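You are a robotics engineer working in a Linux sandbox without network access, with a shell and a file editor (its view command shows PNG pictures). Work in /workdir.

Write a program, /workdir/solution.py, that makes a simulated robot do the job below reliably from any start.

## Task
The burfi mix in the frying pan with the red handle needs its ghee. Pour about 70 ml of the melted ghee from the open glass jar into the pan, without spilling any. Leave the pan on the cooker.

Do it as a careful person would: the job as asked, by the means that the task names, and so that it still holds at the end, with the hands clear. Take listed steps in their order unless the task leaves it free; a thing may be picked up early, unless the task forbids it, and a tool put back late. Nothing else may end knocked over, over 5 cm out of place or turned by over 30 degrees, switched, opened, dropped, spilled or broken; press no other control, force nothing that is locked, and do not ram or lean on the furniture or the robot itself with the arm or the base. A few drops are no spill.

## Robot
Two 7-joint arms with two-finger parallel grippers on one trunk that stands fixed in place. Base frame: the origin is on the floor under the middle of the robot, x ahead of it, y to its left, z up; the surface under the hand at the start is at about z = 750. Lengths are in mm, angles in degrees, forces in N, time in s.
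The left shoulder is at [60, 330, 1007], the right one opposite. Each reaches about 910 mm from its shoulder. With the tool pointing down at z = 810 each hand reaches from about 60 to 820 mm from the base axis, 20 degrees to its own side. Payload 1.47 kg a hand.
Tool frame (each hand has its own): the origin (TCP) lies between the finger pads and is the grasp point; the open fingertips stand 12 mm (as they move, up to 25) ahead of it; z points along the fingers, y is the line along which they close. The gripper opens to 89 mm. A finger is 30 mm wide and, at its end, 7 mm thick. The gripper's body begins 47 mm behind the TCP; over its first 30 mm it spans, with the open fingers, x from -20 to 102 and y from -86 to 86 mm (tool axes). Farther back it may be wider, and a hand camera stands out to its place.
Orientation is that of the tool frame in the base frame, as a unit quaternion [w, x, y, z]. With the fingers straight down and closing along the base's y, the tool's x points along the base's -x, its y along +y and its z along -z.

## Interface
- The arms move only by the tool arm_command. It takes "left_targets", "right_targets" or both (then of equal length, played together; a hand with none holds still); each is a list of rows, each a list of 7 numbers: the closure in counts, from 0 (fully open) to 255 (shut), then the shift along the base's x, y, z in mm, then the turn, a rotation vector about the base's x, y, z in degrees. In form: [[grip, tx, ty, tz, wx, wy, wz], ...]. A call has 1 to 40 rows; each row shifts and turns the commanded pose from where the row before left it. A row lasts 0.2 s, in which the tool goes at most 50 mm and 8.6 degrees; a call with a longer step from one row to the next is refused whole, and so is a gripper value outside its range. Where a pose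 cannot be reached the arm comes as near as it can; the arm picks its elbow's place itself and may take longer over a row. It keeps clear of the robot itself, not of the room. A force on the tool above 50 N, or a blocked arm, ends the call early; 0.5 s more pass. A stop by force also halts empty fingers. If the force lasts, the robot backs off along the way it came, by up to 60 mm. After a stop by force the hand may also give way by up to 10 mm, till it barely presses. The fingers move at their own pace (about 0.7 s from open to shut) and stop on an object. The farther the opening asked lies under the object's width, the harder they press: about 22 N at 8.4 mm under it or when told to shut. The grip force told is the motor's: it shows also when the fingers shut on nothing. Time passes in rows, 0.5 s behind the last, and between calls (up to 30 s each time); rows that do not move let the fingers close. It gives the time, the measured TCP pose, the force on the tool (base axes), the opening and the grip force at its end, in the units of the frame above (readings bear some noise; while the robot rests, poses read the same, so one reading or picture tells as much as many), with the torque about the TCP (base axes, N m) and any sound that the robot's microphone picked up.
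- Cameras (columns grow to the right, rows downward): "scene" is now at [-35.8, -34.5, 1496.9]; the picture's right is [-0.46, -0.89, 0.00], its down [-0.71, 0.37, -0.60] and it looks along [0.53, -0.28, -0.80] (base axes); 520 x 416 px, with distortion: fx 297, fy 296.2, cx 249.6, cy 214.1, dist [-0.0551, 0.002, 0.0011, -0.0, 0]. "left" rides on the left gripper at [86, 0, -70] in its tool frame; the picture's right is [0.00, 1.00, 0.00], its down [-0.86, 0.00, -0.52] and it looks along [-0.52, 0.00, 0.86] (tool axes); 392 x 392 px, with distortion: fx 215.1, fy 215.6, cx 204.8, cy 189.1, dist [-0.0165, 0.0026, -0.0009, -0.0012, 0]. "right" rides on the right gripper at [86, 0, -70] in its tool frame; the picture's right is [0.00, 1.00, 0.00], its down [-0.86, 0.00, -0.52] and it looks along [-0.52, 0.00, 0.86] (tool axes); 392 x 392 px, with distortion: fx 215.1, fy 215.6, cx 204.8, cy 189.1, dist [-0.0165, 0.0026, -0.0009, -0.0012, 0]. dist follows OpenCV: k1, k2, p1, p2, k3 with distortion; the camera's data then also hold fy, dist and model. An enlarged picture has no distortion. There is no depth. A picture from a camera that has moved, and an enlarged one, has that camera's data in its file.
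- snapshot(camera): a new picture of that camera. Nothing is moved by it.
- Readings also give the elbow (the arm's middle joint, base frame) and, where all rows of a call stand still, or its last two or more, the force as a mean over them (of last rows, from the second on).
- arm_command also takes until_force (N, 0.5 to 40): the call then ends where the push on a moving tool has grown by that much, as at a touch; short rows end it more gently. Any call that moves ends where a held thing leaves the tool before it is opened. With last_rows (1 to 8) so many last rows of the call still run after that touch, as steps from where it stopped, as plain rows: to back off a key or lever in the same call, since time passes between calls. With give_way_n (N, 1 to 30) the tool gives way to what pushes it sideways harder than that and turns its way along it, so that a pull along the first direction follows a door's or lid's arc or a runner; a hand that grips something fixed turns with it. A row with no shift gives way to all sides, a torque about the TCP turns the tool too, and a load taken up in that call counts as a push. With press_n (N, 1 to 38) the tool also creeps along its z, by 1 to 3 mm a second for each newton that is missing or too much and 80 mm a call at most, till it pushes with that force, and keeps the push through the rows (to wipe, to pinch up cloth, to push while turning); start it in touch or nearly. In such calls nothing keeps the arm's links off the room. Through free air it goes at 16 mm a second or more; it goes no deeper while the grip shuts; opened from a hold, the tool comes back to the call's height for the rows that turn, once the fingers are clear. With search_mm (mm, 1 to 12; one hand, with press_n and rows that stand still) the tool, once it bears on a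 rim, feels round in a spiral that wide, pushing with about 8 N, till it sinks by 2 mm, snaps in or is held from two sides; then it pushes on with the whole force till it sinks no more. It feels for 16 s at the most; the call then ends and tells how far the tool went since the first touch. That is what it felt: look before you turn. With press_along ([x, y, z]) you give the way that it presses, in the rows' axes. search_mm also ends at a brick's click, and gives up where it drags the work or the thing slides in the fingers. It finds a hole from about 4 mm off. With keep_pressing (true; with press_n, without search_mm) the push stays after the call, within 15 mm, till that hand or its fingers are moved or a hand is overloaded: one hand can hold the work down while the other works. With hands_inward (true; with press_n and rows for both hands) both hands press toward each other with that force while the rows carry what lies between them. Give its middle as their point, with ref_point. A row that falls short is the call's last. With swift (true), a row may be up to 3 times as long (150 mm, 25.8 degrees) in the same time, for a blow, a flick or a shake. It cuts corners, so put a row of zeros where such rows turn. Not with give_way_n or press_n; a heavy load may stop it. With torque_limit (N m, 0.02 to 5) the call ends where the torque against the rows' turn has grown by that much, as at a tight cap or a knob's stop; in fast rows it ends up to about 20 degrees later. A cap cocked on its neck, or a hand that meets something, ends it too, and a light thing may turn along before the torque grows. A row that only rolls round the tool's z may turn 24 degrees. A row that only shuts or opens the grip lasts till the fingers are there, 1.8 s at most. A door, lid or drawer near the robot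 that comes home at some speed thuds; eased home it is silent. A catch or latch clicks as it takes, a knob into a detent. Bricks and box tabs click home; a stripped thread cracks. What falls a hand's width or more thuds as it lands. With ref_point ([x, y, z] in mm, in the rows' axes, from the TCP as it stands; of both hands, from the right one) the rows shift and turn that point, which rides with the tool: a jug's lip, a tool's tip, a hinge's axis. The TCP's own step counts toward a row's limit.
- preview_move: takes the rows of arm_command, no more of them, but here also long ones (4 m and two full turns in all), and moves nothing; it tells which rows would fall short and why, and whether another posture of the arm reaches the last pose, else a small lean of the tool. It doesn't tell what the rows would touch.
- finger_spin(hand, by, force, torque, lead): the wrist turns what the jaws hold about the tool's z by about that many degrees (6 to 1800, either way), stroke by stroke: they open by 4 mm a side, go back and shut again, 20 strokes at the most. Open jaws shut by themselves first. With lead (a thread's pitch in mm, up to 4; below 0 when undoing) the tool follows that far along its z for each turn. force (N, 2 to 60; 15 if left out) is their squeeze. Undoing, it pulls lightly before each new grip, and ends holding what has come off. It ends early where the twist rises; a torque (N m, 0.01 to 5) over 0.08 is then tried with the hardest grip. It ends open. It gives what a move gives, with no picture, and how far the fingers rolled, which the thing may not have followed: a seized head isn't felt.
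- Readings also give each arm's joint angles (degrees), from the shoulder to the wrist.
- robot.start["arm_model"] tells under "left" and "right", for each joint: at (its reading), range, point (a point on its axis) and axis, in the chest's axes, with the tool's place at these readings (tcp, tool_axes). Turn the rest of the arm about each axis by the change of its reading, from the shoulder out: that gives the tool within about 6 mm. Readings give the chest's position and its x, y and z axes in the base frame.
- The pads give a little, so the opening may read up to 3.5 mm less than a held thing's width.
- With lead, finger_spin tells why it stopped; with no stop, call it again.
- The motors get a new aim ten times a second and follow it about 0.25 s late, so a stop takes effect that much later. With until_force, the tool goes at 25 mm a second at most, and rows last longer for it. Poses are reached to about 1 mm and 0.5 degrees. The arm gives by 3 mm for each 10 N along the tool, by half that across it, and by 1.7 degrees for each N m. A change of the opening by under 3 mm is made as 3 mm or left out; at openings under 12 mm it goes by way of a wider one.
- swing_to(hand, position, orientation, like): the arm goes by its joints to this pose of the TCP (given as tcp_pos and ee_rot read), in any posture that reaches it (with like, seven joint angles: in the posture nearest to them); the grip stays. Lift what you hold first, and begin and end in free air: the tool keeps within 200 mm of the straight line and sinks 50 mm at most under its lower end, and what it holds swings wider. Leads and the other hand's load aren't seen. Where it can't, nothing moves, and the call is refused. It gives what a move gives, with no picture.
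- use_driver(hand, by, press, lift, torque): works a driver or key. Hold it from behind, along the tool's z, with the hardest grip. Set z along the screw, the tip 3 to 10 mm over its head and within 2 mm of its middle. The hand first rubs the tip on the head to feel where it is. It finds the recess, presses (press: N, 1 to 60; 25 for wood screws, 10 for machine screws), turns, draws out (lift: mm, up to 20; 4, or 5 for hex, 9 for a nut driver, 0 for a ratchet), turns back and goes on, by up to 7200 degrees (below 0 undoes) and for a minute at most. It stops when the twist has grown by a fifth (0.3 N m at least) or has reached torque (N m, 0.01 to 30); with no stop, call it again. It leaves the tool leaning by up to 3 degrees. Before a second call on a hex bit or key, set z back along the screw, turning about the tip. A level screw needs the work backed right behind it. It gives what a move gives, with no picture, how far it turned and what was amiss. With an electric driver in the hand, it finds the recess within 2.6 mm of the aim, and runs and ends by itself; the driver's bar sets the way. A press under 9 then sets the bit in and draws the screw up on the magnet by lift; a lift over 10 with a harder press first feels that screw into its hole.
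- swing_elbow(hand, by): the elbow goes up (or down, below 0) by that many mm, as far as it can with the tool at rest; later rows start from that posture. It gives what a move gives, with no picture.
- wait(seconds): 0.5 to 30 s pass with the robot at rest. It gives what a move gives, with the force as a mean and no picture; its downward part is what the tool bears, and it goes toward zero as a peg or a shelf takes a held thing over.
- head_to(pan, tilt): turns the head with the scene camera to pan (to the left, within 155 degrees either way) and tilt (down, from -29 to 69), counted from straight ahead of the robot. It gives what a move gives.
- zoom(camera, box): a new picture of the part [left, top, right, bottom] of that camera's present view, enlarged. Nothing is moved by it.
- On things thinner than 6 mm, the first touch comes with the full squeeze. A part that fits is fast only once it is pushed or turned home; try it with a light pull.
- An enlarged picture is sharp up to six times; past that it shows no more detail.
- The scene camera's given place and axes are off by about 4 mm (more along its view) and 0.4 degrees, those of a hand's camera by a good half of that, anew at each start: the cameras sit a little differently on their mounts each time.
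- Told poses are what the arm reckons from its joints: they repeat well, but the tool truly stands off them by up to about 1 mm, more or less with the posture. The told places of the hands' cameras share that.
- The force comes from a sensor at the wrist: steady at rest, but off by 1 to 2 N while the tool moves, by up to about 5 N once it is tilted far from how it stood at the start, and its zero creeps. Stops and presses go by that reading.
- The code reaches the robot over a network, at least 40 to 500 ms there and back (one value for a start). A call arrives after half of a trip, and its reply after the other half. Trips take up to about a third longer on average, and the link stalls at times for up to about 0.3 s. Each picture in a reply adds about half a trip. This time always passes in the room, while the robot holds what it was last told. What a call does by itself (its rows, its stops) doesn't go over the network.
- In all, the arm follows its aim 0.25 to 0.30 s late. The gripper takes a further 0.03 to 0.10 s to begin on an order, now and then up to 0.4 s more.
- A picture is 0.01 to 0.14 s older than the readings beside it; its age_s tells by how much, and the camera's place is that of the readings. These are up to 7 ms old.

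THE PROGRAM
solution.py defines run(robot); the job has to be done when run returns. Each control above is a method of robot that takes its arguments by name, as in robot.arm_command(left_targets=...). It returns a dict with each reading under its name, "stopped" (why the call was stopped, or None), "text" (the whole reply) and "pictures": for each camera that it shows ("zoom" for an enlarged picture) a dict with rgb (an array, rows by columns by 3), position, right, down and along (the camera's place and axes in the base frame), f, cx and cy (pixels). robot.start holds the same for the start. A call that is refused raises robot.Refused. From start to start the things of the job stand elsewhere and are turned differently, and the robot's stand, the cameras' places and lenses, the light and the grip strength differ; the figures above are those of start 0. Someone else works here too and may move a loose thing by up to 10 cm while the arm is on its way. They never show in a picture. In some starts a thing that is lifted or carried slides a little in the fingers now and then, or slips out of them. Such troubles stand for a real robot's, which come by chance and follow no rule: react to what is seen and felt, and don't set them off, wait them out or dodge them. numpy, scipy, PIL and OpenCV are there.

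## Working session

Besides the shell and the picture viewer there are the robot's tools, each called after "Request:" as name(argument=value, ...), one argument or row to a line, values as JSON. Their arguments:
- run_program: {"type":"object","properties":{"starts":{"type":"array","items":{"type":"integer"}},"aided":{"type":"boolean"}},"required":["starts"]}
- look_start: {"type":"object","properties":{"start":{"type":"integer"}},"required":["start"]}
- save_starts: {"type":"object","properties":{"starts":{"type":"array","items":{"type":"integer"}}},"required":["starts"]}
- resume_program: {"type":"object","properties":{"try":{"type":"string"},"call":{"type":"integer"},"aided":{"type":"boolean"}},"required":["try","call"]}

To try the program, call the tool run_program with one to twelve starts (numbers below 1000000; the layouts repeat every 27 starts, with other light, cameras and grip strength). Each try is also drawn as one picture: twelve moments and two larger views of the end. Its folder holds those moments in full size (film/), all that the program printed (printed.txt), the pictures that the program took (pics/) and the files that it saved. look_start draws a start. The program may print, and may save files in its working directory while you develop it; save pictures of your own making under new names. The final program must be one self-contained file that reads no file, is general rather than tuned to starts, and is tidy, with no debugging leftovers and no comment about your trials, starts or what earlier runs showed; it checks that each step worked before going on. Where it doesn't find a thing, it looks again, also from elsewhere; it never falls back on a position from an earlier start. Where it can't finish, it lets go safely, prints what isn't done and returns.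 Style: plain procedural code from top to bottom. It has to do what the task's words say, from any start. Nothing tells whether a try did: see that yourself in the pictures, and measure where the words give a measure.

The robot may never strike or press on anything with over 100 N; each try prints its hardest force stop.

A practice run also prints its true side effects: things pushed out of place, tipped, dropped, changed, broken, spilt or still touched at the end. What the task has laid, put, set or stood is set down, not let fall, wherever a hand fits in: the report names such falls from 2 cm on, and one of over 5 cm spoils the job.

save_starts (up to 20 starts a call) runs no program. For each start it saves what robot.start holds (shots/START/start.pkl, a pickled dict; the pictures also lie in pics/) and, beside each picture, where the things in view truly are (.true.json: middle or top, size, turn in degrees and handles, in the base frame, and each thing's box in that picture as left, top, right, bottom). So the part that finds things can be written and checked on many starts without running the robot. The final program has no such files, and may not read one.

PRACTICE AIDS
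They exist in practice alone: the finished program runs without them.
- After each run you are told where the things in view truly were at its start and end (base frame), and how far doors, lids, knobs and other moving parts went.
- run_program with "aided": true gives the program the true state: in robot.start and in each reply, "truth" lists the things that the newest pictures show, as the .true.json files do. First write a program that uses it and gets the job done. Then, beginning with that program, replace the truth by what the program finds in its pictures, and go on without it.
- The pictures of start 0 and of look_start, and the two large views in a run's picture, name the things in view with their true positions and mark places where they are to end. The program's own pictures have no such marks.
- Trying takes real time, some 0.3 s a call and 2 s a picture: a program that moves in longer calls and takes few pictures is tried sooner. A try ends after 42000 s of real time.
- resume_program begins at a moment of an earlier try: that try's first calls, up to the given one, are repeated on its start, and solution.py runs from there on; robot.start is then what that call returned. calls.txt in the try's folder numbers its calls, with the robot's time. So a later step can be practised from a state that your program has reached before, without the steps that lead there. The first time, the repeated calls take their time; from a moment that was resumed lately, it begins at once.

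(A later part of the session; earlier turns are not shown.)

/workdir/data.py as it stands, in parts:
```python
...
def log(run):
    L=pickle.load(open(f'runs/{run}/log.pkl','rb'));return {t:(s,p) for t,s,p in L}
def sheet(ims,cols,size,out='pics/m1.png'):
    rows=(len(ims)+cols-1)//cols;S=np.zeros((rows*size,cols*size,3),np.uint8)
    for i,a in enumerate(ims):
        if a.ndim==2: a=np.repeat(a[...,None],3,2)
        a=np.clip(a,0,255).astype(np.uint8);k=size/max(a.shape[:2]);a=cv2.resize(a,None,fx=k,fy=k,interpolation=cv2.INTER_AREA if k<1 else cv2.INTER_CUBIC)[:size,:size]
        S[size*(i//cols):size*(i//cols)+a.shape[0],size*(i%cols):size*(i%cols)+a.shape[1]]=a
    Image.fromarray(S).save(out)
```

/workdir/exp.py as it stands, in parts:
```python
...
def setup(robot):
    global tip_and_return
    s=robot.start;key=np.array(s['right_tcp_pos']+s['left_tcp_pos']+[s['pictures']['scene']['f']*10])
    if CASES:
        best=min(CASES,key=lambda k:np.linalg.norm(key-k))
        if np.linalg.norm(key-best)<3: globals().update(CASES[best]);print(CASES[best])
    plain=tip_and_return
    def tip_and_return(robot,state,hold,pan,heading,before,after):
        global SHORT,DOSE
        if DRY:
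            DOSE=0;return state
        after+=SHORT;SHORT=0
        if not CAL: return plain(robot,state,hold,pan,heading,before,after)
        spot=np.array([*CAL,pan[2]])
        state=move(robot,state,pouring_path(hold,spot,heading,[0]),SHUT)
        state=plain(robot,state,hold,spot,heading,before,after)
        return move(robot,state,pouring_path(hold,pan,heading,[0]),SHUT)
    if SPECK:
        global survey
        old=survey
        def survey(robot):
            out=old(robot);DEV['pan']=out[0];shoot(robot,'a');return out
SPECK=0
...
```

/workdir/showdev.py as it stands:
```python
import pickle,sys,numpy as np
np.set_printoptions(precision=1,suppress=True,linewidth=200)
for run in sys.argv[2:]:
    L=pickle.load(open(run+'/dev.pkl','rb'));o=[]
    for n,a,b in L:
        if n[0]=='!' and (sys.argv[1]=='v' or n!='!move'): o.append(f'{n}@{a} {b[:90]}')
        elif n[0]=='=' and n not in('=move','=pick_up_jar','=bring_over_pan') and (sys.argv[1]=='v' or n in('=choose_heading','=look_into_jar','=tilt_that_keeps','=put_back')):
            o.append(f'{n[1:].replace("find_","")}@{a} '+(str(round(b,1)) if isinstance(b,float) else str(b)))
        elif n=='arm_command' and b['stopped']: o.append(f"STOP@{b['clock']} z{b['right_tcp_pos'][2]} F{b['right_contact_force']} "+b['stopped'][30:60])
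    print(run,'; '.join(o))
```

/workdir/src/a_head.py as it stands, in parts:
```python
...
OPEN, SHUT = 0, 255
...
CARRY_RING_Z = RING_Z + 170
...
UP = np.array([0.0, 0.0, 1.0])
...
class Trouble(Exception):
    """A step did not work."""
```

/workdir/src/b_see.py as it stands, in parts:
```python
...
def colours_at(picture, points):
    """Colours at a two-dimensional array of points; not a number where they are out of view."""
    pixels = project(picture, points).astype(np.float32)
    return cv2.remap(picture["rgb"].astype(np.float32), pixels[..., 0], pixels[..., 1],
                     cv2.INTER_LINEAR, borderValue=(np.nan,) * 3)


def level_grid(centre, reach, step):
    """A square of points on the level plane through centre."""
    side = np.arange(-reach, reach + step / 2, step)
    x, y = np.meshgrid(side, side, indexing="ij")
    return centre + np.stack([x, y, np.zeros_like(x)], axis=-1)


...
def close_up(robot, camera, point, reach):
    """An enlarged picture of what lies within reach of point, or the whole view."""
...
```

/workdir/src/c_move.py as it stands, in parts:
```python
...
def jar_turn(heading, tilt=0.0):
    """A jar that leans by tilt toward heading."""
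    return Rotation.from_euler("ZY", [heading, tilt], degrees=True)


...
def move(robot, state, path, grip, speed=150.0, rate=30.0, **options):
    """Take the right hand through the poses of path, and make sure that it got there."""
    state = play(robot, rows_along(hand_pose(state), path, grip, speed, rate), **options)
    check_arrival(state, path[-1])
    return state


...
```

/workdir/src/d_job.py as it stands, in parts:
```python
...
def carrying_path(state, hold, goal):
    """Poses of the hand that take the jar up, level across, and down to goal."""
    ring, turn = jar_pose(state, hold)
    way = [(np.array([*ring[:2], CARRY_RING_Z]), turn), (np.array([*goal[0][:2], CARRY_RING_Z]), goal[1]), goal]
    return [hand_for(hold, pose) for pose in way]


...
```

Request:
run_program(
  starts=[7,34,2,29,0],
  aided=true,
)

```text
start 7: the program ran to its end; ended at 104 s after 64 calls; force stops 0; side effects: spilled 1 ml, and the words allow no drop; picture: runs/016_start7/film.png
truly, at the start (base frame, mm): ghee jar middle [257.0, 103.0, 799.0], turned 169.0 degrees; frying pan middle [521.0, -142.0, 854.0], turned 142.0 degrees; heat key middle [315.0, -252.0, 811.0], slid to -0.0 (shut 0.0, open 0.0); power key middle [315.0, -275.0, 811.0], slid to -0.0 (shut 0.0, open 0.0); minus key middle [315.0, -25.0, 811.0], slid to -0.0 (shut 0.0, open 0.0); plus key middle [315.0, -48.0, 811.0], slid to -0.0 (shut 0.0, open 0.0); induction cooker middle [482.0, -150.0, 781.0], turned 90.0 degrees; ghee jar lid middle [270.0, 210.0, 757.0], turned 90.0 degrees; wooden paddle middle [382.0, 313.0, 755.0], turned 90.0 degrees; white plate middle [549.0, 155.0, 760.0], turned 90.0 degrees; mixer jar lid middle [278.0, 325.0, 769.0], turned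 90.0 degrees; burfi portion middle [467.0, 349.0, 771.0]
truly, at the end (base frame, mm): ghee jar middle [259.0, 104.0, 799.0], turned 168.0 degrees; frying pan middle [521.0, -142.0, 854.0], turned 142.0 degrees; mixer grinder middle [334.0, 513.0, 816.0], turned -30.0 degrees; steel tumbler middle [305.0, -660.0, 800.0], turned 90.0 degrees; speed knob middle [284.0, 427.0, 800.0], turned to 0.0 degrees (shut 0.0, open 120.0); cardamom jar lid middle [310.0, -865.0, 832.0], turned -120.0 degrees; peanut bowl middle [490.0, -605.0, 771.0], turned 90.0 degrees; jaggery bowl middle [480.0, -735.0, 769.0], turned 90.0 degrees; checked towel middle [305.0, -442.0, 754.0], its own corners [[362.0, -548.0, 751.0], [360.0, -324.0, 751.0], [241.0, -340.0, 763.0], [244.0, -559.0, 757.0]], 34% lying open; mixer jar lid middle [278.0, 325.0, 769.0], turned 90.0 degrees; burfi portion middle [467.0, 349.0, 771.0]; burfi portion middle [523.0, 408.0, 772.0]; cardamom jar middle [310.0, -865.0, 793.0], turned -120.0 degrees
truly, parts that move: heat key slides from 0 (shut) to 0 (open) mm: -0 at the start, -0 to -0 on the way, -0 at the end; power key slides from 0 (shut) to 0 (open) mm: -0 at the start, -0 to -0 on the way, -0 at the end; minus key slides from 0 (shut) to 0 (open) mm: -0 at the start, -0 to -0 on the way, -0 at the end; plus key slides from 0 (shut) to 0 (open) mm: -0 at the start, -0 to -0 on the way, -0 at the end; speed knob turns from 0 (shut) to 120 (open) degrees: 0 at the start, 0 to 0 on the way, 0 at the end
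{'SPECK': 1, 'HOLD_TIME': 15, 'LIP_CLEARANCE': 5, 'FOOT_CLEARANCE': -4}
Poured about 77 ml of ghee into the pan.

start 34: the program ran to its end; ended at 103 s after 79 calls; force stops 0; side effects: none; picture: runs/016_start34/film.png
truly, at the start (base frame, mm): ghee jar middle [257.0, 103.0, 799.0], turned 169.0 degrees; frying pan middle [521.0, -142.0, 854.0], turned 142.0 degrees; heat key middle [315.0, -252.0, 811.0], slid to -0.0 (shut 0.0, open 0.0); power key middle [315.0, -275.0, 811.0], slid to -0.0 (shut 0.0, open 0.0); plus key middle [315.0, -48.0, 811.0], slid to -0.0 (shut 0.0, open 0.0); minus key middle [315.0, -25.0, 811.0], slid to -0.0 (shut 0.0, open 0.0); induction cooker middle [482.0, -150.0, 781.0], turned 90.0 degrees; ghee jar lid middle [270.0, 210.0, 757.0], turned 90.0 degrees; ghee lump middle [462.0, -372.0, 763.0]; wooden paddle middle [382.0, 313.0, 755.0], turned 90.0 degrees; polythene sheet middle [523.0, -367.0, 764.0], its own corners [[585.0, -409.0, 771.0], [513.0, -294.0, 776.0], [515.0, -307.0, 777.0], [568.0, -408.0, 797.0]], 44% lying open; flowered plate middle [487.0, -391.0, 760.0], turned 90.0 degrees; checked towel middle [305.0, -442.0, 754.0], its own corners [[362.0, -548.0, 751.0], [360.0, -324.0, 751.0], [241.0, -340.0, 763.0], [244.0, -559.0, 757.0]], 34% lying open; white plate middle [549.0, 155.0, 760.0], turned 90.0 degrees; mixer jar lid middle [278.0, 325.0, 769.0], turned 90.0 degrees
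truly, at the end (base frame, mm): ghee jar middle [256.0, 94.0, 799.0], turned 165.0 degrees; frying pan middle [521.0, -142.0, 854.0], turned 142.0 degrees; mixer grinder middle [334.0, 513.0, 816.0], turned -30.0 degrees; steel tumbler middle [305.0, -660.0, 800.0], turned 90.0 degrees; speed knob middle [284.0, 427.0, 800.0], turned to 0.0 degrees (shut 0.0, open 120.0); cardamom jar lid middle [310.0, -865.0, 832.0], turned -120.0 degrees; peanut bowl middle [490.0, -605.0, 771.0], turned 90.0 degrees; jaggery bowl middle [480.0, -735.0, 769.0], turned 90.0 degrees; checked towel middle [305.0, -442.0, 754.0], its own corners [[362.0, -548.0, 751.0], [360.0, -324.0, 751.0], [241.0, -340.0, 763.0], [244.0, -559.0, 757.0]], 34% lying open; mixer jar lid middle [278.0, 325.0, 769.0], turned 90.0 degrees; cardamom jar middle [310.0, -865.0, 793.0], turned -120.0 degrees; burfi portion middle [467.0, 349.0, 771.0]; burfi portion middle [523.0, 408.0, 772.0]
truly, parts that move: heat key slides from 0 (shut) to 0 (open) mm: -0 at the start, -0 to -0 on the way, -0 at the end; power key slides from 0 (shut) to 0 (open) mm: -0 at the start, -0 to -0 on the way, -0 at the end; plus key slides from 0 (shut) to 0 (open) mm: -0 at the start, -0 to -0 on the way, -0 at the end; minus key slides from 0 (shut) to 0 (open) mm: -0 at the start, -0 to -0 on the way, -0 at the end; speed knob turns from 0 (shut) to 120 (open) degrees: 0 at the start, 0 to 0 on the way, 0 at the end
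{'SPECK': 1}
Poured about 60 ml of ghee into the pan.

start 2: the program ran to its end; ended at 82 s after 62 calls; force stops 0; side effects: spilled 4 ml, and the words allow no drop; picture: runs/016_start2/film.png
truly, at the start (base frame, mm): ghee jar middle [310.0, 24.0, 799.0], turned -52.0 degrees; frying pan middle [593.0, -197.0, 854.0], turned -62.0 degrees; plus key middle [365.0, -98.0, 811.0], slid to -0.0 (shut 0.0, open 0.0); heat key middle [365.0, -302.0, 811.0], slid to -0.0 (shut 0.0, open 0.0); minus key middle [365.0, -75.0, 811.0], slid to -0.0 (shut 0.0, open 0.0); ghee jar lid middle [320.0, 160.0, 757.0], turned 90.0 degrees; power key middle [365.0, -325.0, 811.0], slid to -0.0 (shut 0.0, open 0.0); wooden paddle middle [432.0, 263.0, 755.0], turned 90.0 degrees; mixer jar lid middle [328.0, 275.0, 769.0], turned 90.0 degrees; speed knob middle [334.0, 377.0, 800.0], turned to 0.0 degrees (shut 0.0, open 120.0); induction cooker middle [532.0, -200.0, 781.0], turned 90.0 degrees; burfi portion middle [517.0, 299.0, 771.0]; white plate middle [599.0, 105.0, 760.0], turned 90.0 degrees; mixer grinder middle [384.0, 463.0, 816.0], turned -30.0 degrees; wooden board middle [575.0, 325.0, 756.0], turned 93.0 degrees; burfi portion middle [573.0, 358.0, 772.0]
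truly, at the end (base frame, mm): ghee jar middle [311.0, 22.0, 799.0], turned -53.0 degrees; frying pan middle [593.0, -197.0, 854.0], turned -62.0 degrees; mixer grinder middle [384.0, 463.0, 816.0], turned -30.0 degrees; steel tumbler middle [355.0, -710.0, 800.0], turned 90.0 degrees; speed knob middle [334.0, 377.0, 800.0], turned to 0.0 degrees (shut 0.0, open 120.0); checked towel middle [355.0, -492.0, 754.0], its own corners [[412.0, -598.0, 751.0], [410.0, -374.0, 751.0], [291.0, -390.0, 763.0], [294.0, -609.0, 757.0]], 34% lying open; cardamom jar lid middle [360.0, -915.0, 832.0], turned -120.0 degrees; peanut bowl middle [540.0, -655.0, 771.0], turned 90.0 degrees
truly, parts that move: plus key slides from 0 (shut) to 0 (open) mm: -0 at the start, -0 to -0 on the way, -0 at the end; heat key slides from 0 (shut) to 0 (open) mm: -0 at the start, -0 to -0 on the way, -0 at the end; minus key slides from 0 (shut) to 0 (open) mm: -0 at the start, -0 to -0 on the way, -0 at the end; power key slides from 0 (shut) to 0 (open) mm: -0 at the start, -0 to -0 on the way, -0 at the end; speed knob turns from 0 (shut) to 120 (open) degrees: 0 at the start, 0 to 0 on the way, 0 at the end
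{'SPECK': 1, 'LIP_CLEARANCE': 5, 'FOOT_CLEARANCE': -4}
Poured about 71 ml of ghee into the pan.

start 29: the program ran to its end; ended at 98 s after 88 calls; force stops 0; side effects: spilled 3 ml, and the words allow no drop; picture: runs/016_start29/film.png
truly, at the start (base frame, mm): ghee jar middle [310.0, 24.0, 799.0], turned -52.0 degrees; frying pan middle [593.0, -197.0, 854.0], turned -62.0 degrees; heat key middle [365.0, -302.0, 811.0], slid to -0.0 (shut 0.0, open 0.0); power key middle [365.0, -325.0, 811.0], slid to -0.0 (shut 0.0, open 0.0); plus key middle [365.0, -98.0, 811.0], slid to -0.0 (shut 0.0, open 0.0); minus key middle [365.0, -75.0, 811.0], slid to -0.0 (shut 0.0, open 0.0); ghee jar lid middle [320.0, 160.0, 757.0], turned 90.0 degrees; induction cooker middle [532.0, -200.0, 781.0], turned 90.0 degrees; wooden paddle middle [432.0, 263.0, 755.0], turned 90.0 degrees; mixer jar lid middle [328.0, 275.0, 769.0], turned 90.0 degrees
truly, at the end (base frame, mm): ghee jar middle [321.0, 21.0, 799.0], turned -55.0 degrees; frying pan middle [593.0, -197.0, 854.0], turned -62.0 degrees; mixer grinder middle [384.0, 463.0, 816.0], turned -30.0 degrees; steel tumbler middle [355.0, -710.0, 800.0], turned 90.0 degrees; speed knob middle [334.0, 377.0, 800.0], turned to 0.0 degrees (shut 0.0, open 120.0); checked towel middle [355.0, -492.0, 754.0], its own corners [[412.0, -598.0, 751.0], [410.0, -374.0, 751.0], [291.0, -390.0, 763.0], [294.0, -609.0, 757.0]], 34% lying open; cardamom jar lid middle [360.0, -915.0, 832.0], turned -120.0 degrees; peanut bowl middle [540.0, -655.0, 771.0], turned 90.0 degrees
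truly, parts that move: heat key slides from 0 (shut) to 0 (open) mm: -0 at the start, -0 to -0 on the way, -0 at the end; power key slides from 0 (shut) to 0 (open) mm: -0 at the start, -0 to -0 on the way, -0 at the end; plus key slides from 0 (shut) to 0 (open) mm: -0 at the start, -0 to -0 on the way, -0 at the end; minus key slides from 0 (shut) to 0 (open) mm: -0 at the start, -0 to -0 on the way, -0 at the end; speed knob turns from 0 (shut) to 120 (open) degrees: 0 at the start, 0 to 0 on the way, 0 at the end
{'SPECK': 1, 'HOLD_TIME': 1, 'LIP_CLEARANCE': 5, 'FOOT_CLEARANCE': -4}
Poured about 60 ml of ghee into the pan.

start 0: the program ran to its end; ended at 75 s after 63 calls; force stops 0; side effects: none; picture: runs/016_start0/film.png
truly, at the start (base frame, mm): ghee jar middle [290.0, -57.0, 799.0], turned -170.0 degrees; frying pan middle [607.0, -217.0, 854.0], turned -3.0 degrees; heat key middle [365.0, -302.0, 811.0], slid to -0.0 (shut 0.0, open 0.0); power key middle [365.0, -325.0, 811.0], slid to -0.0 (shut 0.0, open 0.0); plus key middle [365.0, -98.0, 811.0], slid to -0.0 (shut 0.0, open 0.0); minus key middle [365.0, -75.0, 811.0], slid to -0.0 (shut 0.0, open 0.0); induction cooker middle [532.0, -200.0, 781.0], turned 90.0 degrees; ghee lump middle [512.0, -422.0, 763.0]; ghee jar lid middle [320.0, 160.0, 757.0], turned 90.0 degrees; checked towel middle [355.0, -492.0, 754.0], its own corners [[412.0, -598.0, 751.0], [410.0, -374.0, 751.0], [291.0, -390.0, 763.0], [294.0, -609.0, 757.0]], 34% lying open; flowered plate middle [537.0, -441.0, 760.0], turned 90.0 degrees; polythene sheet middle [573.0, -417.0, 764.0], its own corners [[635.0, -459.0, 771.0], [563.0, -344.0, 776.0], [565.0, -357.0, 777.0], [618.0, -458.0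, 797.0]], 44% lying open; wooden paddle middle [432.0, 263.0, 755.0], turned 90.0 degrees; mixer jar lid middle [328.0, 275.0, 769.0], turned 90.0 degrees
truly, at the end (base frame, mm): ghee jar middle [289.0, -58.0, 799.0], turned -171.0 degrees; frying pan middle [607.0, -217.0, 854.0], turned -3.0 degrees; mixer grinder middle [384.0, 463.0, 816.0], turned -30.0 degrees; steel tumbler middle [355.0, -710.0, 800.0], turned 90.0 degrees; speed knob middle [334.0, 377.0, 800.0], turned to 0.0 degrees (shut 0.0, open 120.0); checked towel middle [355.0, -492.0, 754.0], its own corners [[412.0, -598.0, 751.0], [410.0, -374.0, 751.0], [291.0, -390.0, 763.0], [294.0, -609.0, 757.0]], 34% lying open; cardamom jar lid middle [360.0, -915.0, 832.0], turned -120.0 degrees; peanut bowl middle [540.0, -655.0, 771.0], turned 90.0 degrees
truly, parts that move: heat key slides from 0 (shut) to 0 (open) mm: -0 at the start, -0 to -0 on the way, -0 at the end; power key slides from 0 (shut) to 0 (open) mm: -0 at the start, -0 to -0 on the way, -0 at the end; plus key slides from 0 (shut) to 0 (open) mm: -0 at the start, -0 to -0 on the way, -0 at the end; minus key slides from 0 (shut) to 0 (open) mm: -0 at the start, -0 to -0 on the way, -0 at the end; speed knob turns from 0 (shut) to 120 (open) degrees: 0 at the start, 0 to 0 on the way, 0 at the end
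{'SPECK': 1, 'HOLD_TIME': 9}
Poured about 75 ml of ghee into the pan.
```

```bash
cd /workdir; python3 showdev.py s runs/016_start*; cat > speck.py <<'E'
from data import *
import sys
exec(open('src/a_head.py').read()+open('src/b_see.py').read())
def top(f):
    pan,P=pickle.load(open(f,'rb'));g=level_grid(np.r_[pan[:2],812],290,0.9)
    I=np.stack([colours_at(p,g) for p in P]);out=np.full(I.shape[1:],np.nan)
    for i in I: out=np.where(np.isnan(out),i,out)
    return np.nan_to_num(out)[::-1,::-1]
ims=[]
for r in sys.argv[1:]:
    b=top(f'runs/{r}/b.pkl');ims.append(255*(b/255)**0.7)
sheet(ims,3,520)
E
python3 speck.py 016_start7 016_start34 016_start2 016_start29 016_start0
```

```text
runs/016_start0 choose_heading@11.2 -15; look_into_jar@31.4 123.6; look_into_jar@32.6 124.4; look_into_jar@34.1 122.8; tilt_that_keeps@34.1 68.7; tilt_that_keeps@34.1 83.1; look_into_jar@55.3 48.1; STOP@62.6 z806.1 F[-0.2, 0.2, 0.0]  the force on the tool changed; put_back@67.9 None
runs/016_start2 choose_heading@14.4 -20; look_into_jar@38.5 92.3; look_into_jar@40.5 91.4; look_into_jar@42.6 91.9; tilt_that_keeps@42.6 74.9; tilt_that_keeps@42.6 92.1; look_into_jar@58.7 20.5; STOP@66.9 z806.2 F[2.8, -0.2, 2.8]  the force on the tool changed; put_back@72.9 None
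runs/016_start29 choose_heading@11.4 -10; STOP@24.7 z887.5 F[-1.5, 0.3, -0.4]  the held thing left the tool;; choose_heading@27.9 -10; STOP@41.2 z929.2 F[-1.3, 0.1, -0.1]  the held thing left the tool;; choose_heading@43.9 -10; look_into_jar@63.6 101.0; look_into_jar@64.9 101.1; look_into_jar@66.4 101.0; tilt_that_keeps@66.4 73.1; tilt_that_keeps@66.4 88.7; look_into_jar@79.1 40.9; STOP@86.6 z807.8 F[-1.2, 0.2, -0.5]  the force on the tool changed; put_back@91.9 None
runs/016_start34 choose_heading@13.7 0; STOP@32.6 z924.6 F[-0.1, -0.1, 0.0]  the held thing left the tool;; choose_heading@35.6 0; look_into_jar@60.9 92.0; look_into_jar@62.8 94.0; look_into_jar@64.8 93.9; tilt_that_keeps@64.8 74.6; tilt_that_keeps@64.8 91.4; look_into_jar@81.0 32.8; STOP@89.3 z823.0 F[0.2, -0.2, -1.8]  the force on the tool changed; put_back@94.7 None
runs/016_start7 choose_heading@14.8 0; look_into_jar@41.3 91.2; look_into_jar@43.6 91.5; look_into_jar@46.1 91.1; tilt_that_keeps@46.1 75.0; tilt_that_keeps@46.1 92.4; look_into_jar@76.9 14.7; STOP@86.2 z806.0 F[-0.3, -0.3, -0.7]  the force on the tool changed; put_back@92.4 None
```

View /workdir/pics/m1.png

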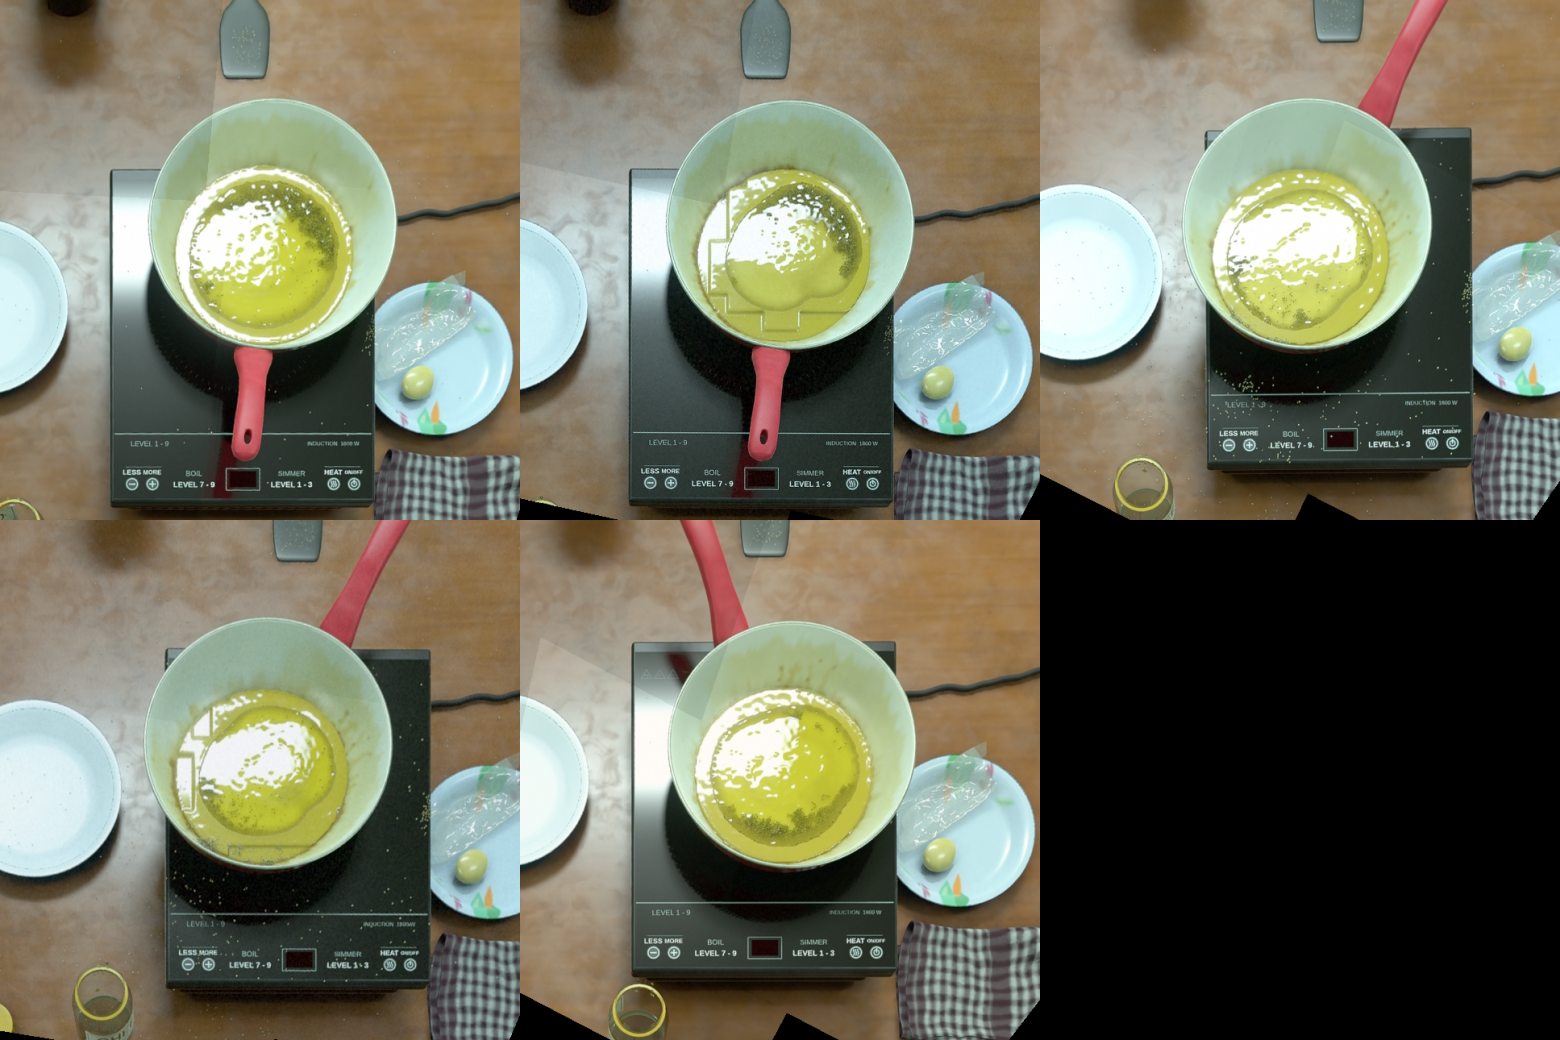

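```bash
cd /workdir && sed -n 50,110p runs/008_start2/solution.py; python3 - <<'E'
from data import *
L=pickle.load(open('runs/008_start2/log.pkl','rb'))
for t,s,p in L: print(t,s.get('clock') if s else None,(p['rgb'].shape,p['position'].round() if hasattr(p['position'],'round') else p['position'],round(p['f'])) if p else None,end=' | ')
E
ls runs/016_start2/film runs/016_start29/film | tr '\n' ' '
```

```text
    r=robot.arm_command(right_targets=[[255,0,0,0,0,0,0]]*2);brief(r)
    box=[105,150,305,350]
    robot.zoom(camera='right',box=box)
    r=move(robot,r,'right',G+[0,0,15],R,255,step=5)
    r=robot.wait(seconds=1.5);brief(r)
    r=move(robot,r,'right',G+[0,0,170],R,255,step=15)
    fw=np.array([np.cos(np.radians(psi)),np.sin(np.radians(psi)),0])
    lipT=R.T@(np.array([J[0],J[1],848])+26*fw-G)
    midT=R.T@(np.array([J[0],J[1],799])-G)
    def at(tilt):
        Rt=ori(psi,phi+tilt);t=np.radians(tilt)
        lip=np.r_[P,max(890,870+98*np.cos(t)+9*np.sin(t))]
        return lip-Rt@lipT,Rt
    r=move(robot,r,'right',at(0)[0]+[0,0,40],R,255,step=15)
    r=move(robot,r,'right',*at(0),255,step=15)
    r=robot.swing_to(hand='left',position=[float(P[0]+70),float(P[1]+260),920],orientation=quat(ori(-110,5)));brief(r,'left')
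    def look():
        p,Rt=pose(r,'right')
        robot.zoom(camera='right',box=box)
        zoom_at(robot,'left',p+Rt@midT,68)
    r=robot.wait(seconds=1.5);brief(r)
    look()
    for t in (20,40,60,68,78):
        r=move(robot,r,'right',*at(t),255,step=10,turn=2 if t<70 else .6)
    for k in range(3):
        r=robot.wait(seconds=.5);print('   ',r['clock'],r['right_mean force'],r['text'][-200:] if 'sound' in r['text'] else '')
        look()
        r=robot.wait(seconds=2.5);print('   ',r['clock'],r['right_mean force'])
    for t in (68,50):
        r=move(robot,r,'right',*at(t),255,step=15,turn=2)
    look()
    for t in (25,0):
        r=move(robot,r,'right',*at(t),255,step=15,turn=3)
    for k in (1,5,15):
        r=robot.wait(seconds=k);brief(r)
        look()
    r=robot.swing_to(hand='left',position=[float(v) for v in Lp],orientation=quat(LR),like=lq);brief(r,'left')
    r=move(robot,r,'right',at(0)[0]+[0,0,40],R,255,step=15)
    r=move(robot,r,'right',G+[0,0,170],R,255,step=15)
    r=move(robot,r,'right',G+[0,0,10],R,255,step=15)
    assert np.linalg.norm(pose(r,'right')[0]-G)<15
    r=robot.wait(seconds=1.5);brief(r)
    r=move(robot,r,'right',G+[0,0,-5],R,255,step=2,until_force=3)
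    print(r['text'])
    r=robot.arm_command(right_targets=[[0,0,0,0,0,0,0]]*2);brief(r)
    r=robot.wait(seconds=1.5);brief(r)
    robot.zoom(camera='right',box=box)
    r=move(robot,r,'right',G-70*R[:,2],R,0,step=15)
    zoom_at(robot,'right',J+[0,0,15],60)
runs/016_start2/film: 00_0s.png 01_4s.png 02_8s.png 03_10s.png 04_26s.png 05_37s.png 06_43s.png 07_61s.png 08_73s.png 09_79s.png 10_81s.png 11_82s.png  runs/016_start29/film: 00_0s.png 01_4s.png 02_7s.png 03_14s.png 04_28s.png 05_39s.png 06_55s.png 07_66s.png 08_84s.png 09_97s.png 10_98s.png 11_98s.png Traceback (most recent call last):
  File "<stdin>", line 2, in <module>
FileNotFoundError: [Errno 2] No such file or directory: 'runs/008_start2/log.pkl'
```

```bash
cd /workdir && python3 - <<'E'
from data import *
Z=sorted(glob.glob('runs/008_start2/pics/*_zoom.png'))
ims=[]
for f in Z:
    p=json.load(open(f[:-4]+'.json'));print(f[-12:],np.round(p['position']),round(p['f']),end=' | ')
    if p['position'][1]>0 and p['position'][0]>500: ims.append(np.array(Image.open(f).convert('RGB'))*1.3)
sheet(ims[:8],4,380)
E
```

```text
009_zoom.png [294.  34. 912.] 416 | 020_zoom.png [ 529. -132. 1032.] 416 | 022_zoom.png [ 659.  163. 1012.] 976 | 031_zoom.png [ 614. -181.  956.] 416 | 033_zoom.png [ 659.  163. 1012.] 964 | 037_zoom.png [ 614. -181.  956.] 416 | 039_zoom.png [ 659.  163. 1012.] 964 | 043_zoom.png [ 614. -181.  956.] 416 | 045_zoom.png [ 659.  163. 1012.] 964 | 050_zoom.png [ 586. -166. 1015.] 416 | 052_zoom.png [ 659.  163. 1012.] 952 | 058_zoom.png [ 529. -133. 1032.] 416 | 060_zoom.png [ 659.  163. 1012.] 976 | 063_zoom.png [ 529. -133. 1032.] 416 | 065_zoom.png [ 659.  163. 1012.] 976 | 068_zoom.png [ 529. -133. 1032.] 416 | 070_zoom.png [ 659.  163. 1012.] 976 | 082_zoom.png [295.  33. 912.] 416 | 085_zoom.png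 [243.  63. 948.] 506 | 
```

View /workdir/pics/m1.png

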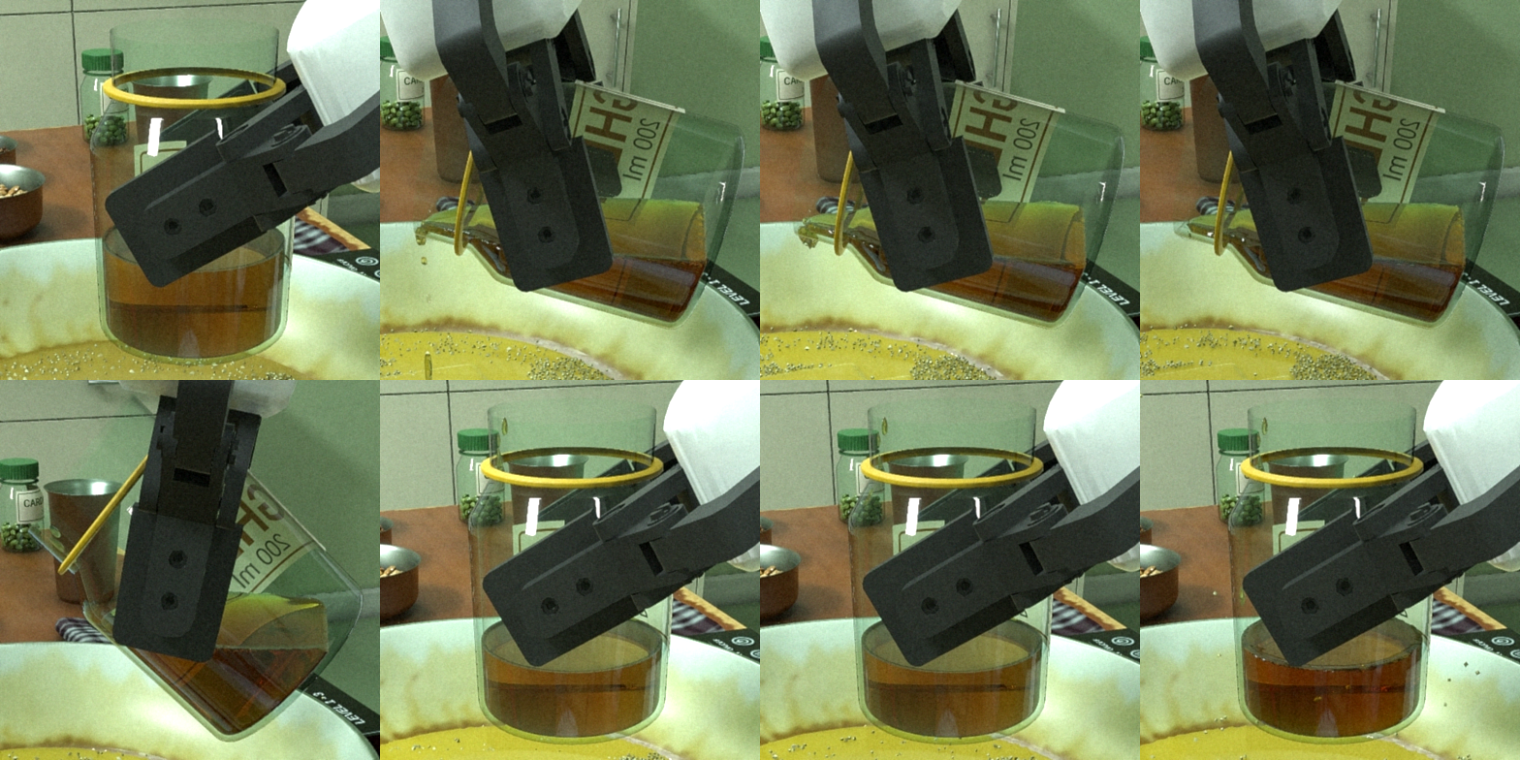

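```bash
cd /workdir && python3 - <<'E'
from data import *
ims=[]
for r in ('016_start2','016_start29'):
    R=sorted(glob.glob(f'runs/{r}/pics/*_right.png'))
    for f in R[-2:]:
        a=np.array(Image.open(f).convert('RGB')).astype(float);ims.append(255*(a/255)**0.7 if f==R[-2] else 255*(a[:260,80:340]/255)**0.7)
    pan,P=pickle.load(open(f'runs/{r}/b.pkl','rb'))
    ims.append(P[1]['rgb'])
    L=pickle.load(open(f'runs/{r}/dev.pkl','rb'))
    for n,a,b in L:
        if isinstance(b,dict) and b.get('text') and ('sound' in b['text'].lower() or 'hear' in b['text'].lower()):
            print(r,n,b['clock'],[l for l in b['text'].split('\n') if 'sound' in l.lower() or 'hear' in l.lower()])
sheet(ims,3,500)
E
```

```text
(no output)
```

View /workdir/pics/m1.png

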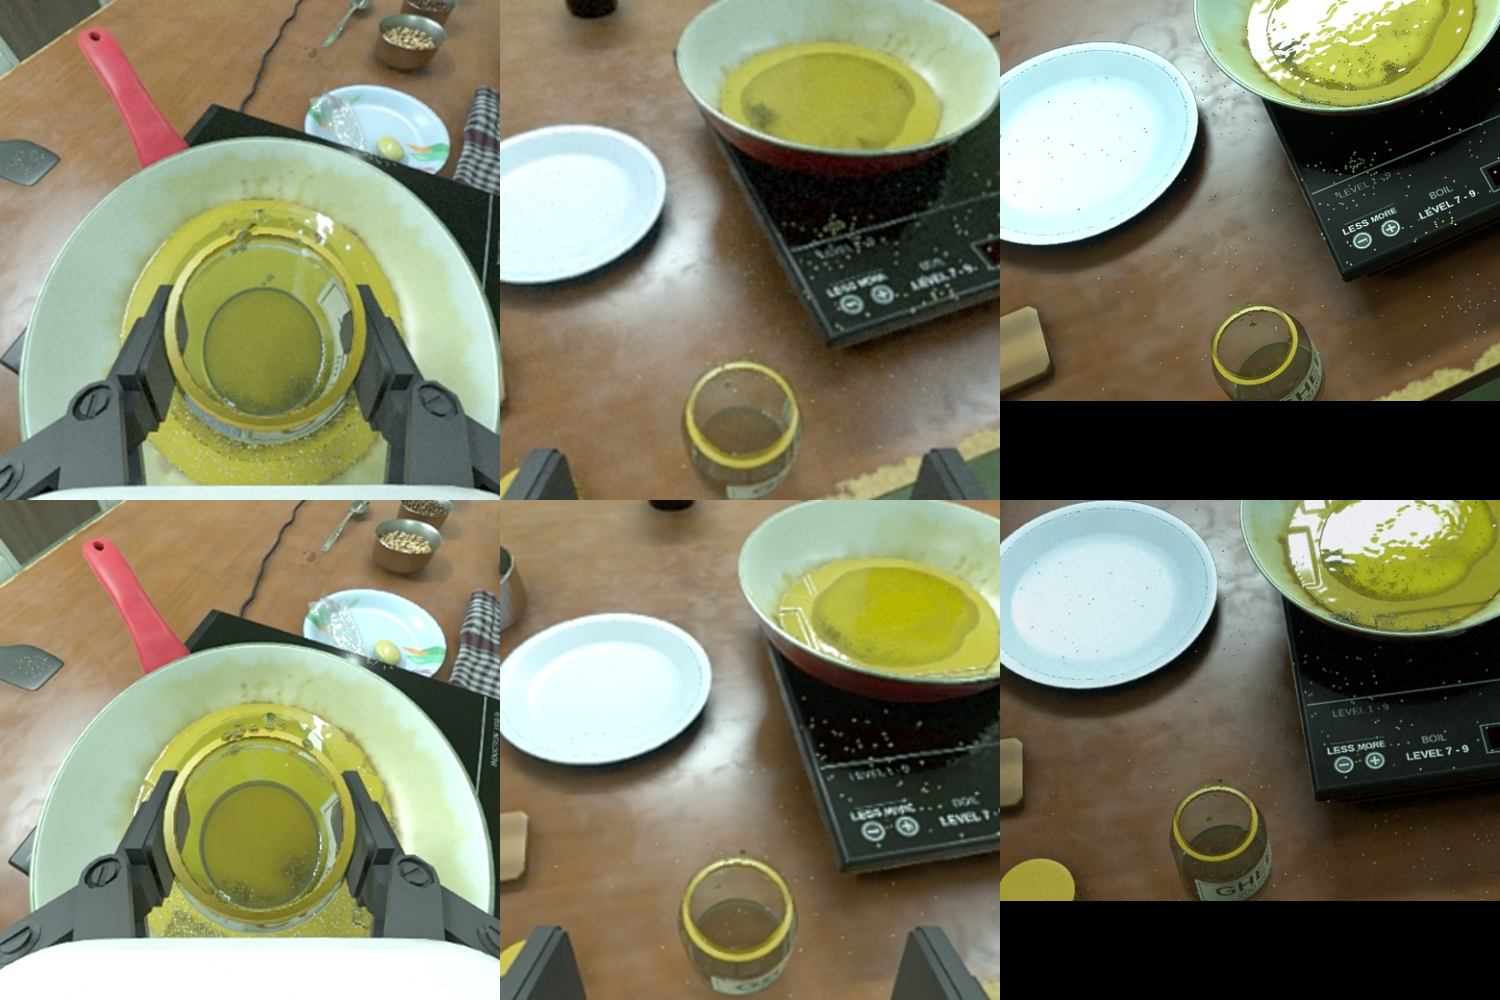

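```bash
cd /workdir && python3 - <<'E'
from data import *
exec(open('src/a_head.py').read()+open('src/b_see.py').read())
def top(f):
    pan,P=pickle.load(open(f,'rb'));g=level_grid(np.r_[pan[:2],822]+[-10,-25,0],150,0.5)
    I=np.stack([colours_at(p,g) for p in P]);out=np.full(I.shape[1:],np.nan)
    for i in I: out=np.where(np.isnan(out),i,out)
    return np.nan_to_num(out)[::-1,::-1]
ims=[top(f'runs/{r}/{t}.pkl') for t in 'ab' for r in ('016_start2','016_start34','016_start0')]
sheet(ims,3,500)
E
```

```text
(no output)
```

View /workdir/pics/m1.png

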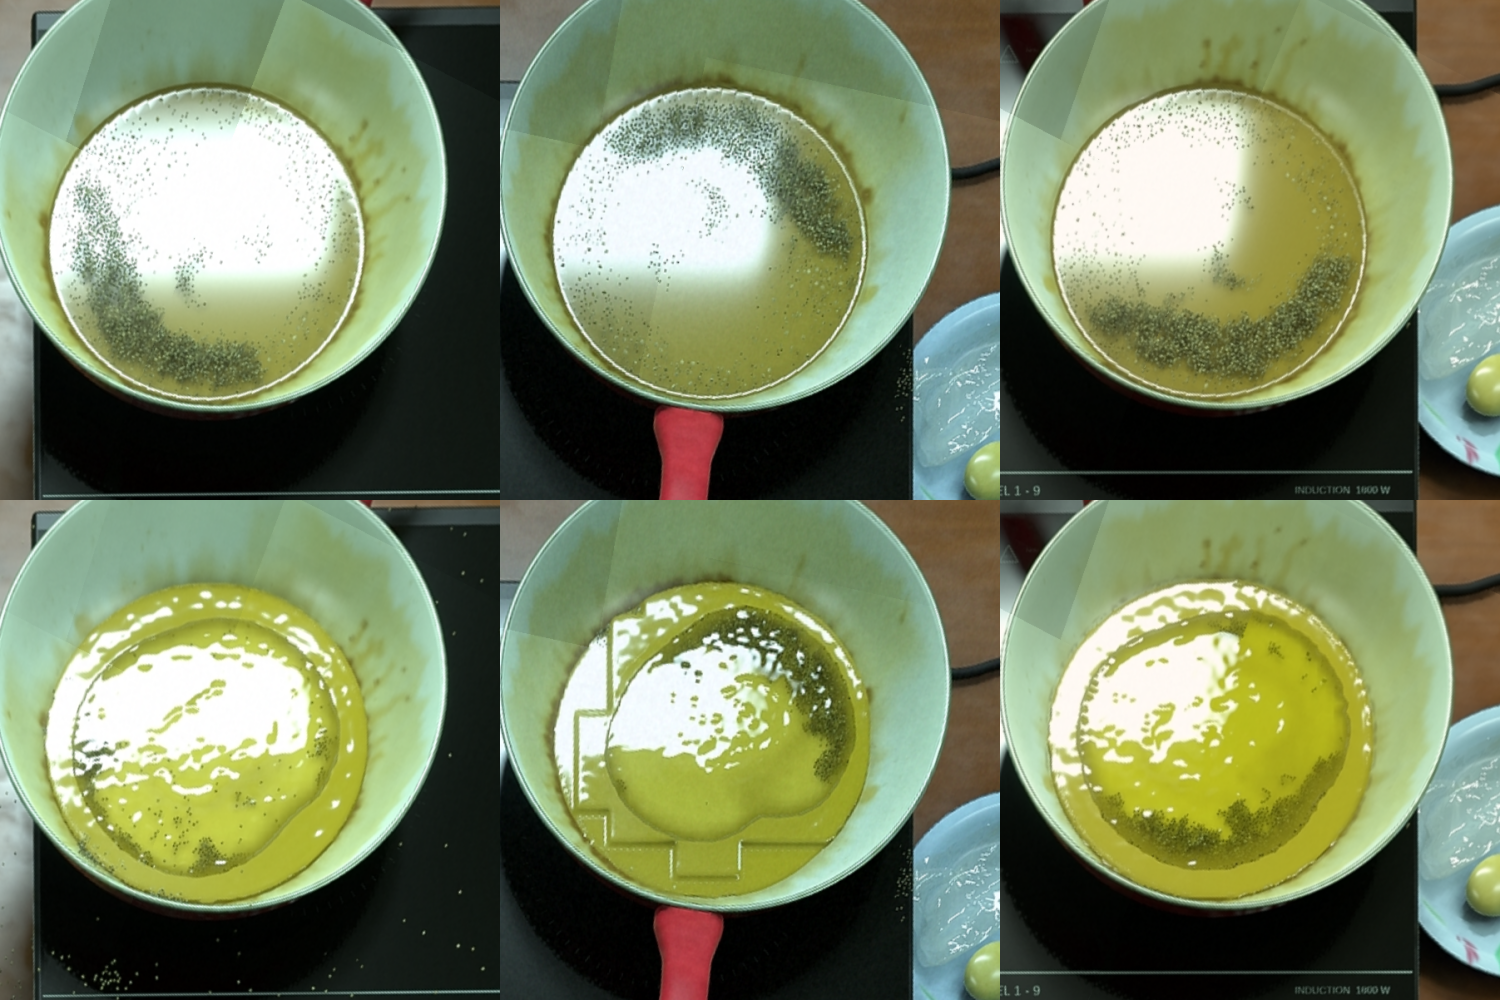

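```bash
cd /workdir && python3 - <<'E'
s=open('exp.py').read()
s=s.replace("    if SPECK:\n        global survey","""    if WATCH:
        global put_back
        inner=tip_and_return
        def tip_and_return(robot,state,hold,pan,heading,before,after):
            state=inner(robot,state,hold,pan,heading,before,after)
            back=np.array([*pan[:2],CARRY_RING_Z+20])-jar_turn(heading).apply([150,0,0]),jar_turn(heading)
            state=move(robot,state,carrying_path(state,hold,back)[:2],SHUT,speed=200.)
            P=[]
            for k in range(WATCH):
                p=close_up(robot,'right',pan-35*UP,125);P.append((state['clock'],{k:p.get(k) for k in('rgb','position','right','down','along','f','cx','cy')}))
                state=robot.wait(seconds=.5)
            pickle.dump((pan,P),open('w.pkl','wb'))
            raise Trouble('watched')
    if SPECK:
        global survey""").replace("SPECK=0\n","SPECK=0;WATCH=0\n")
open('exp.py','w').write(s)
E
python3 exp.py "2:WATCH=20,LIP_CLEARANCE=5,FOOT_CLEARANCE=-4" "29:WATCH=20" "7:WATCH=20" "1:WATCH=20"; python3 -c "import solution"
```

```text
(no output)
```

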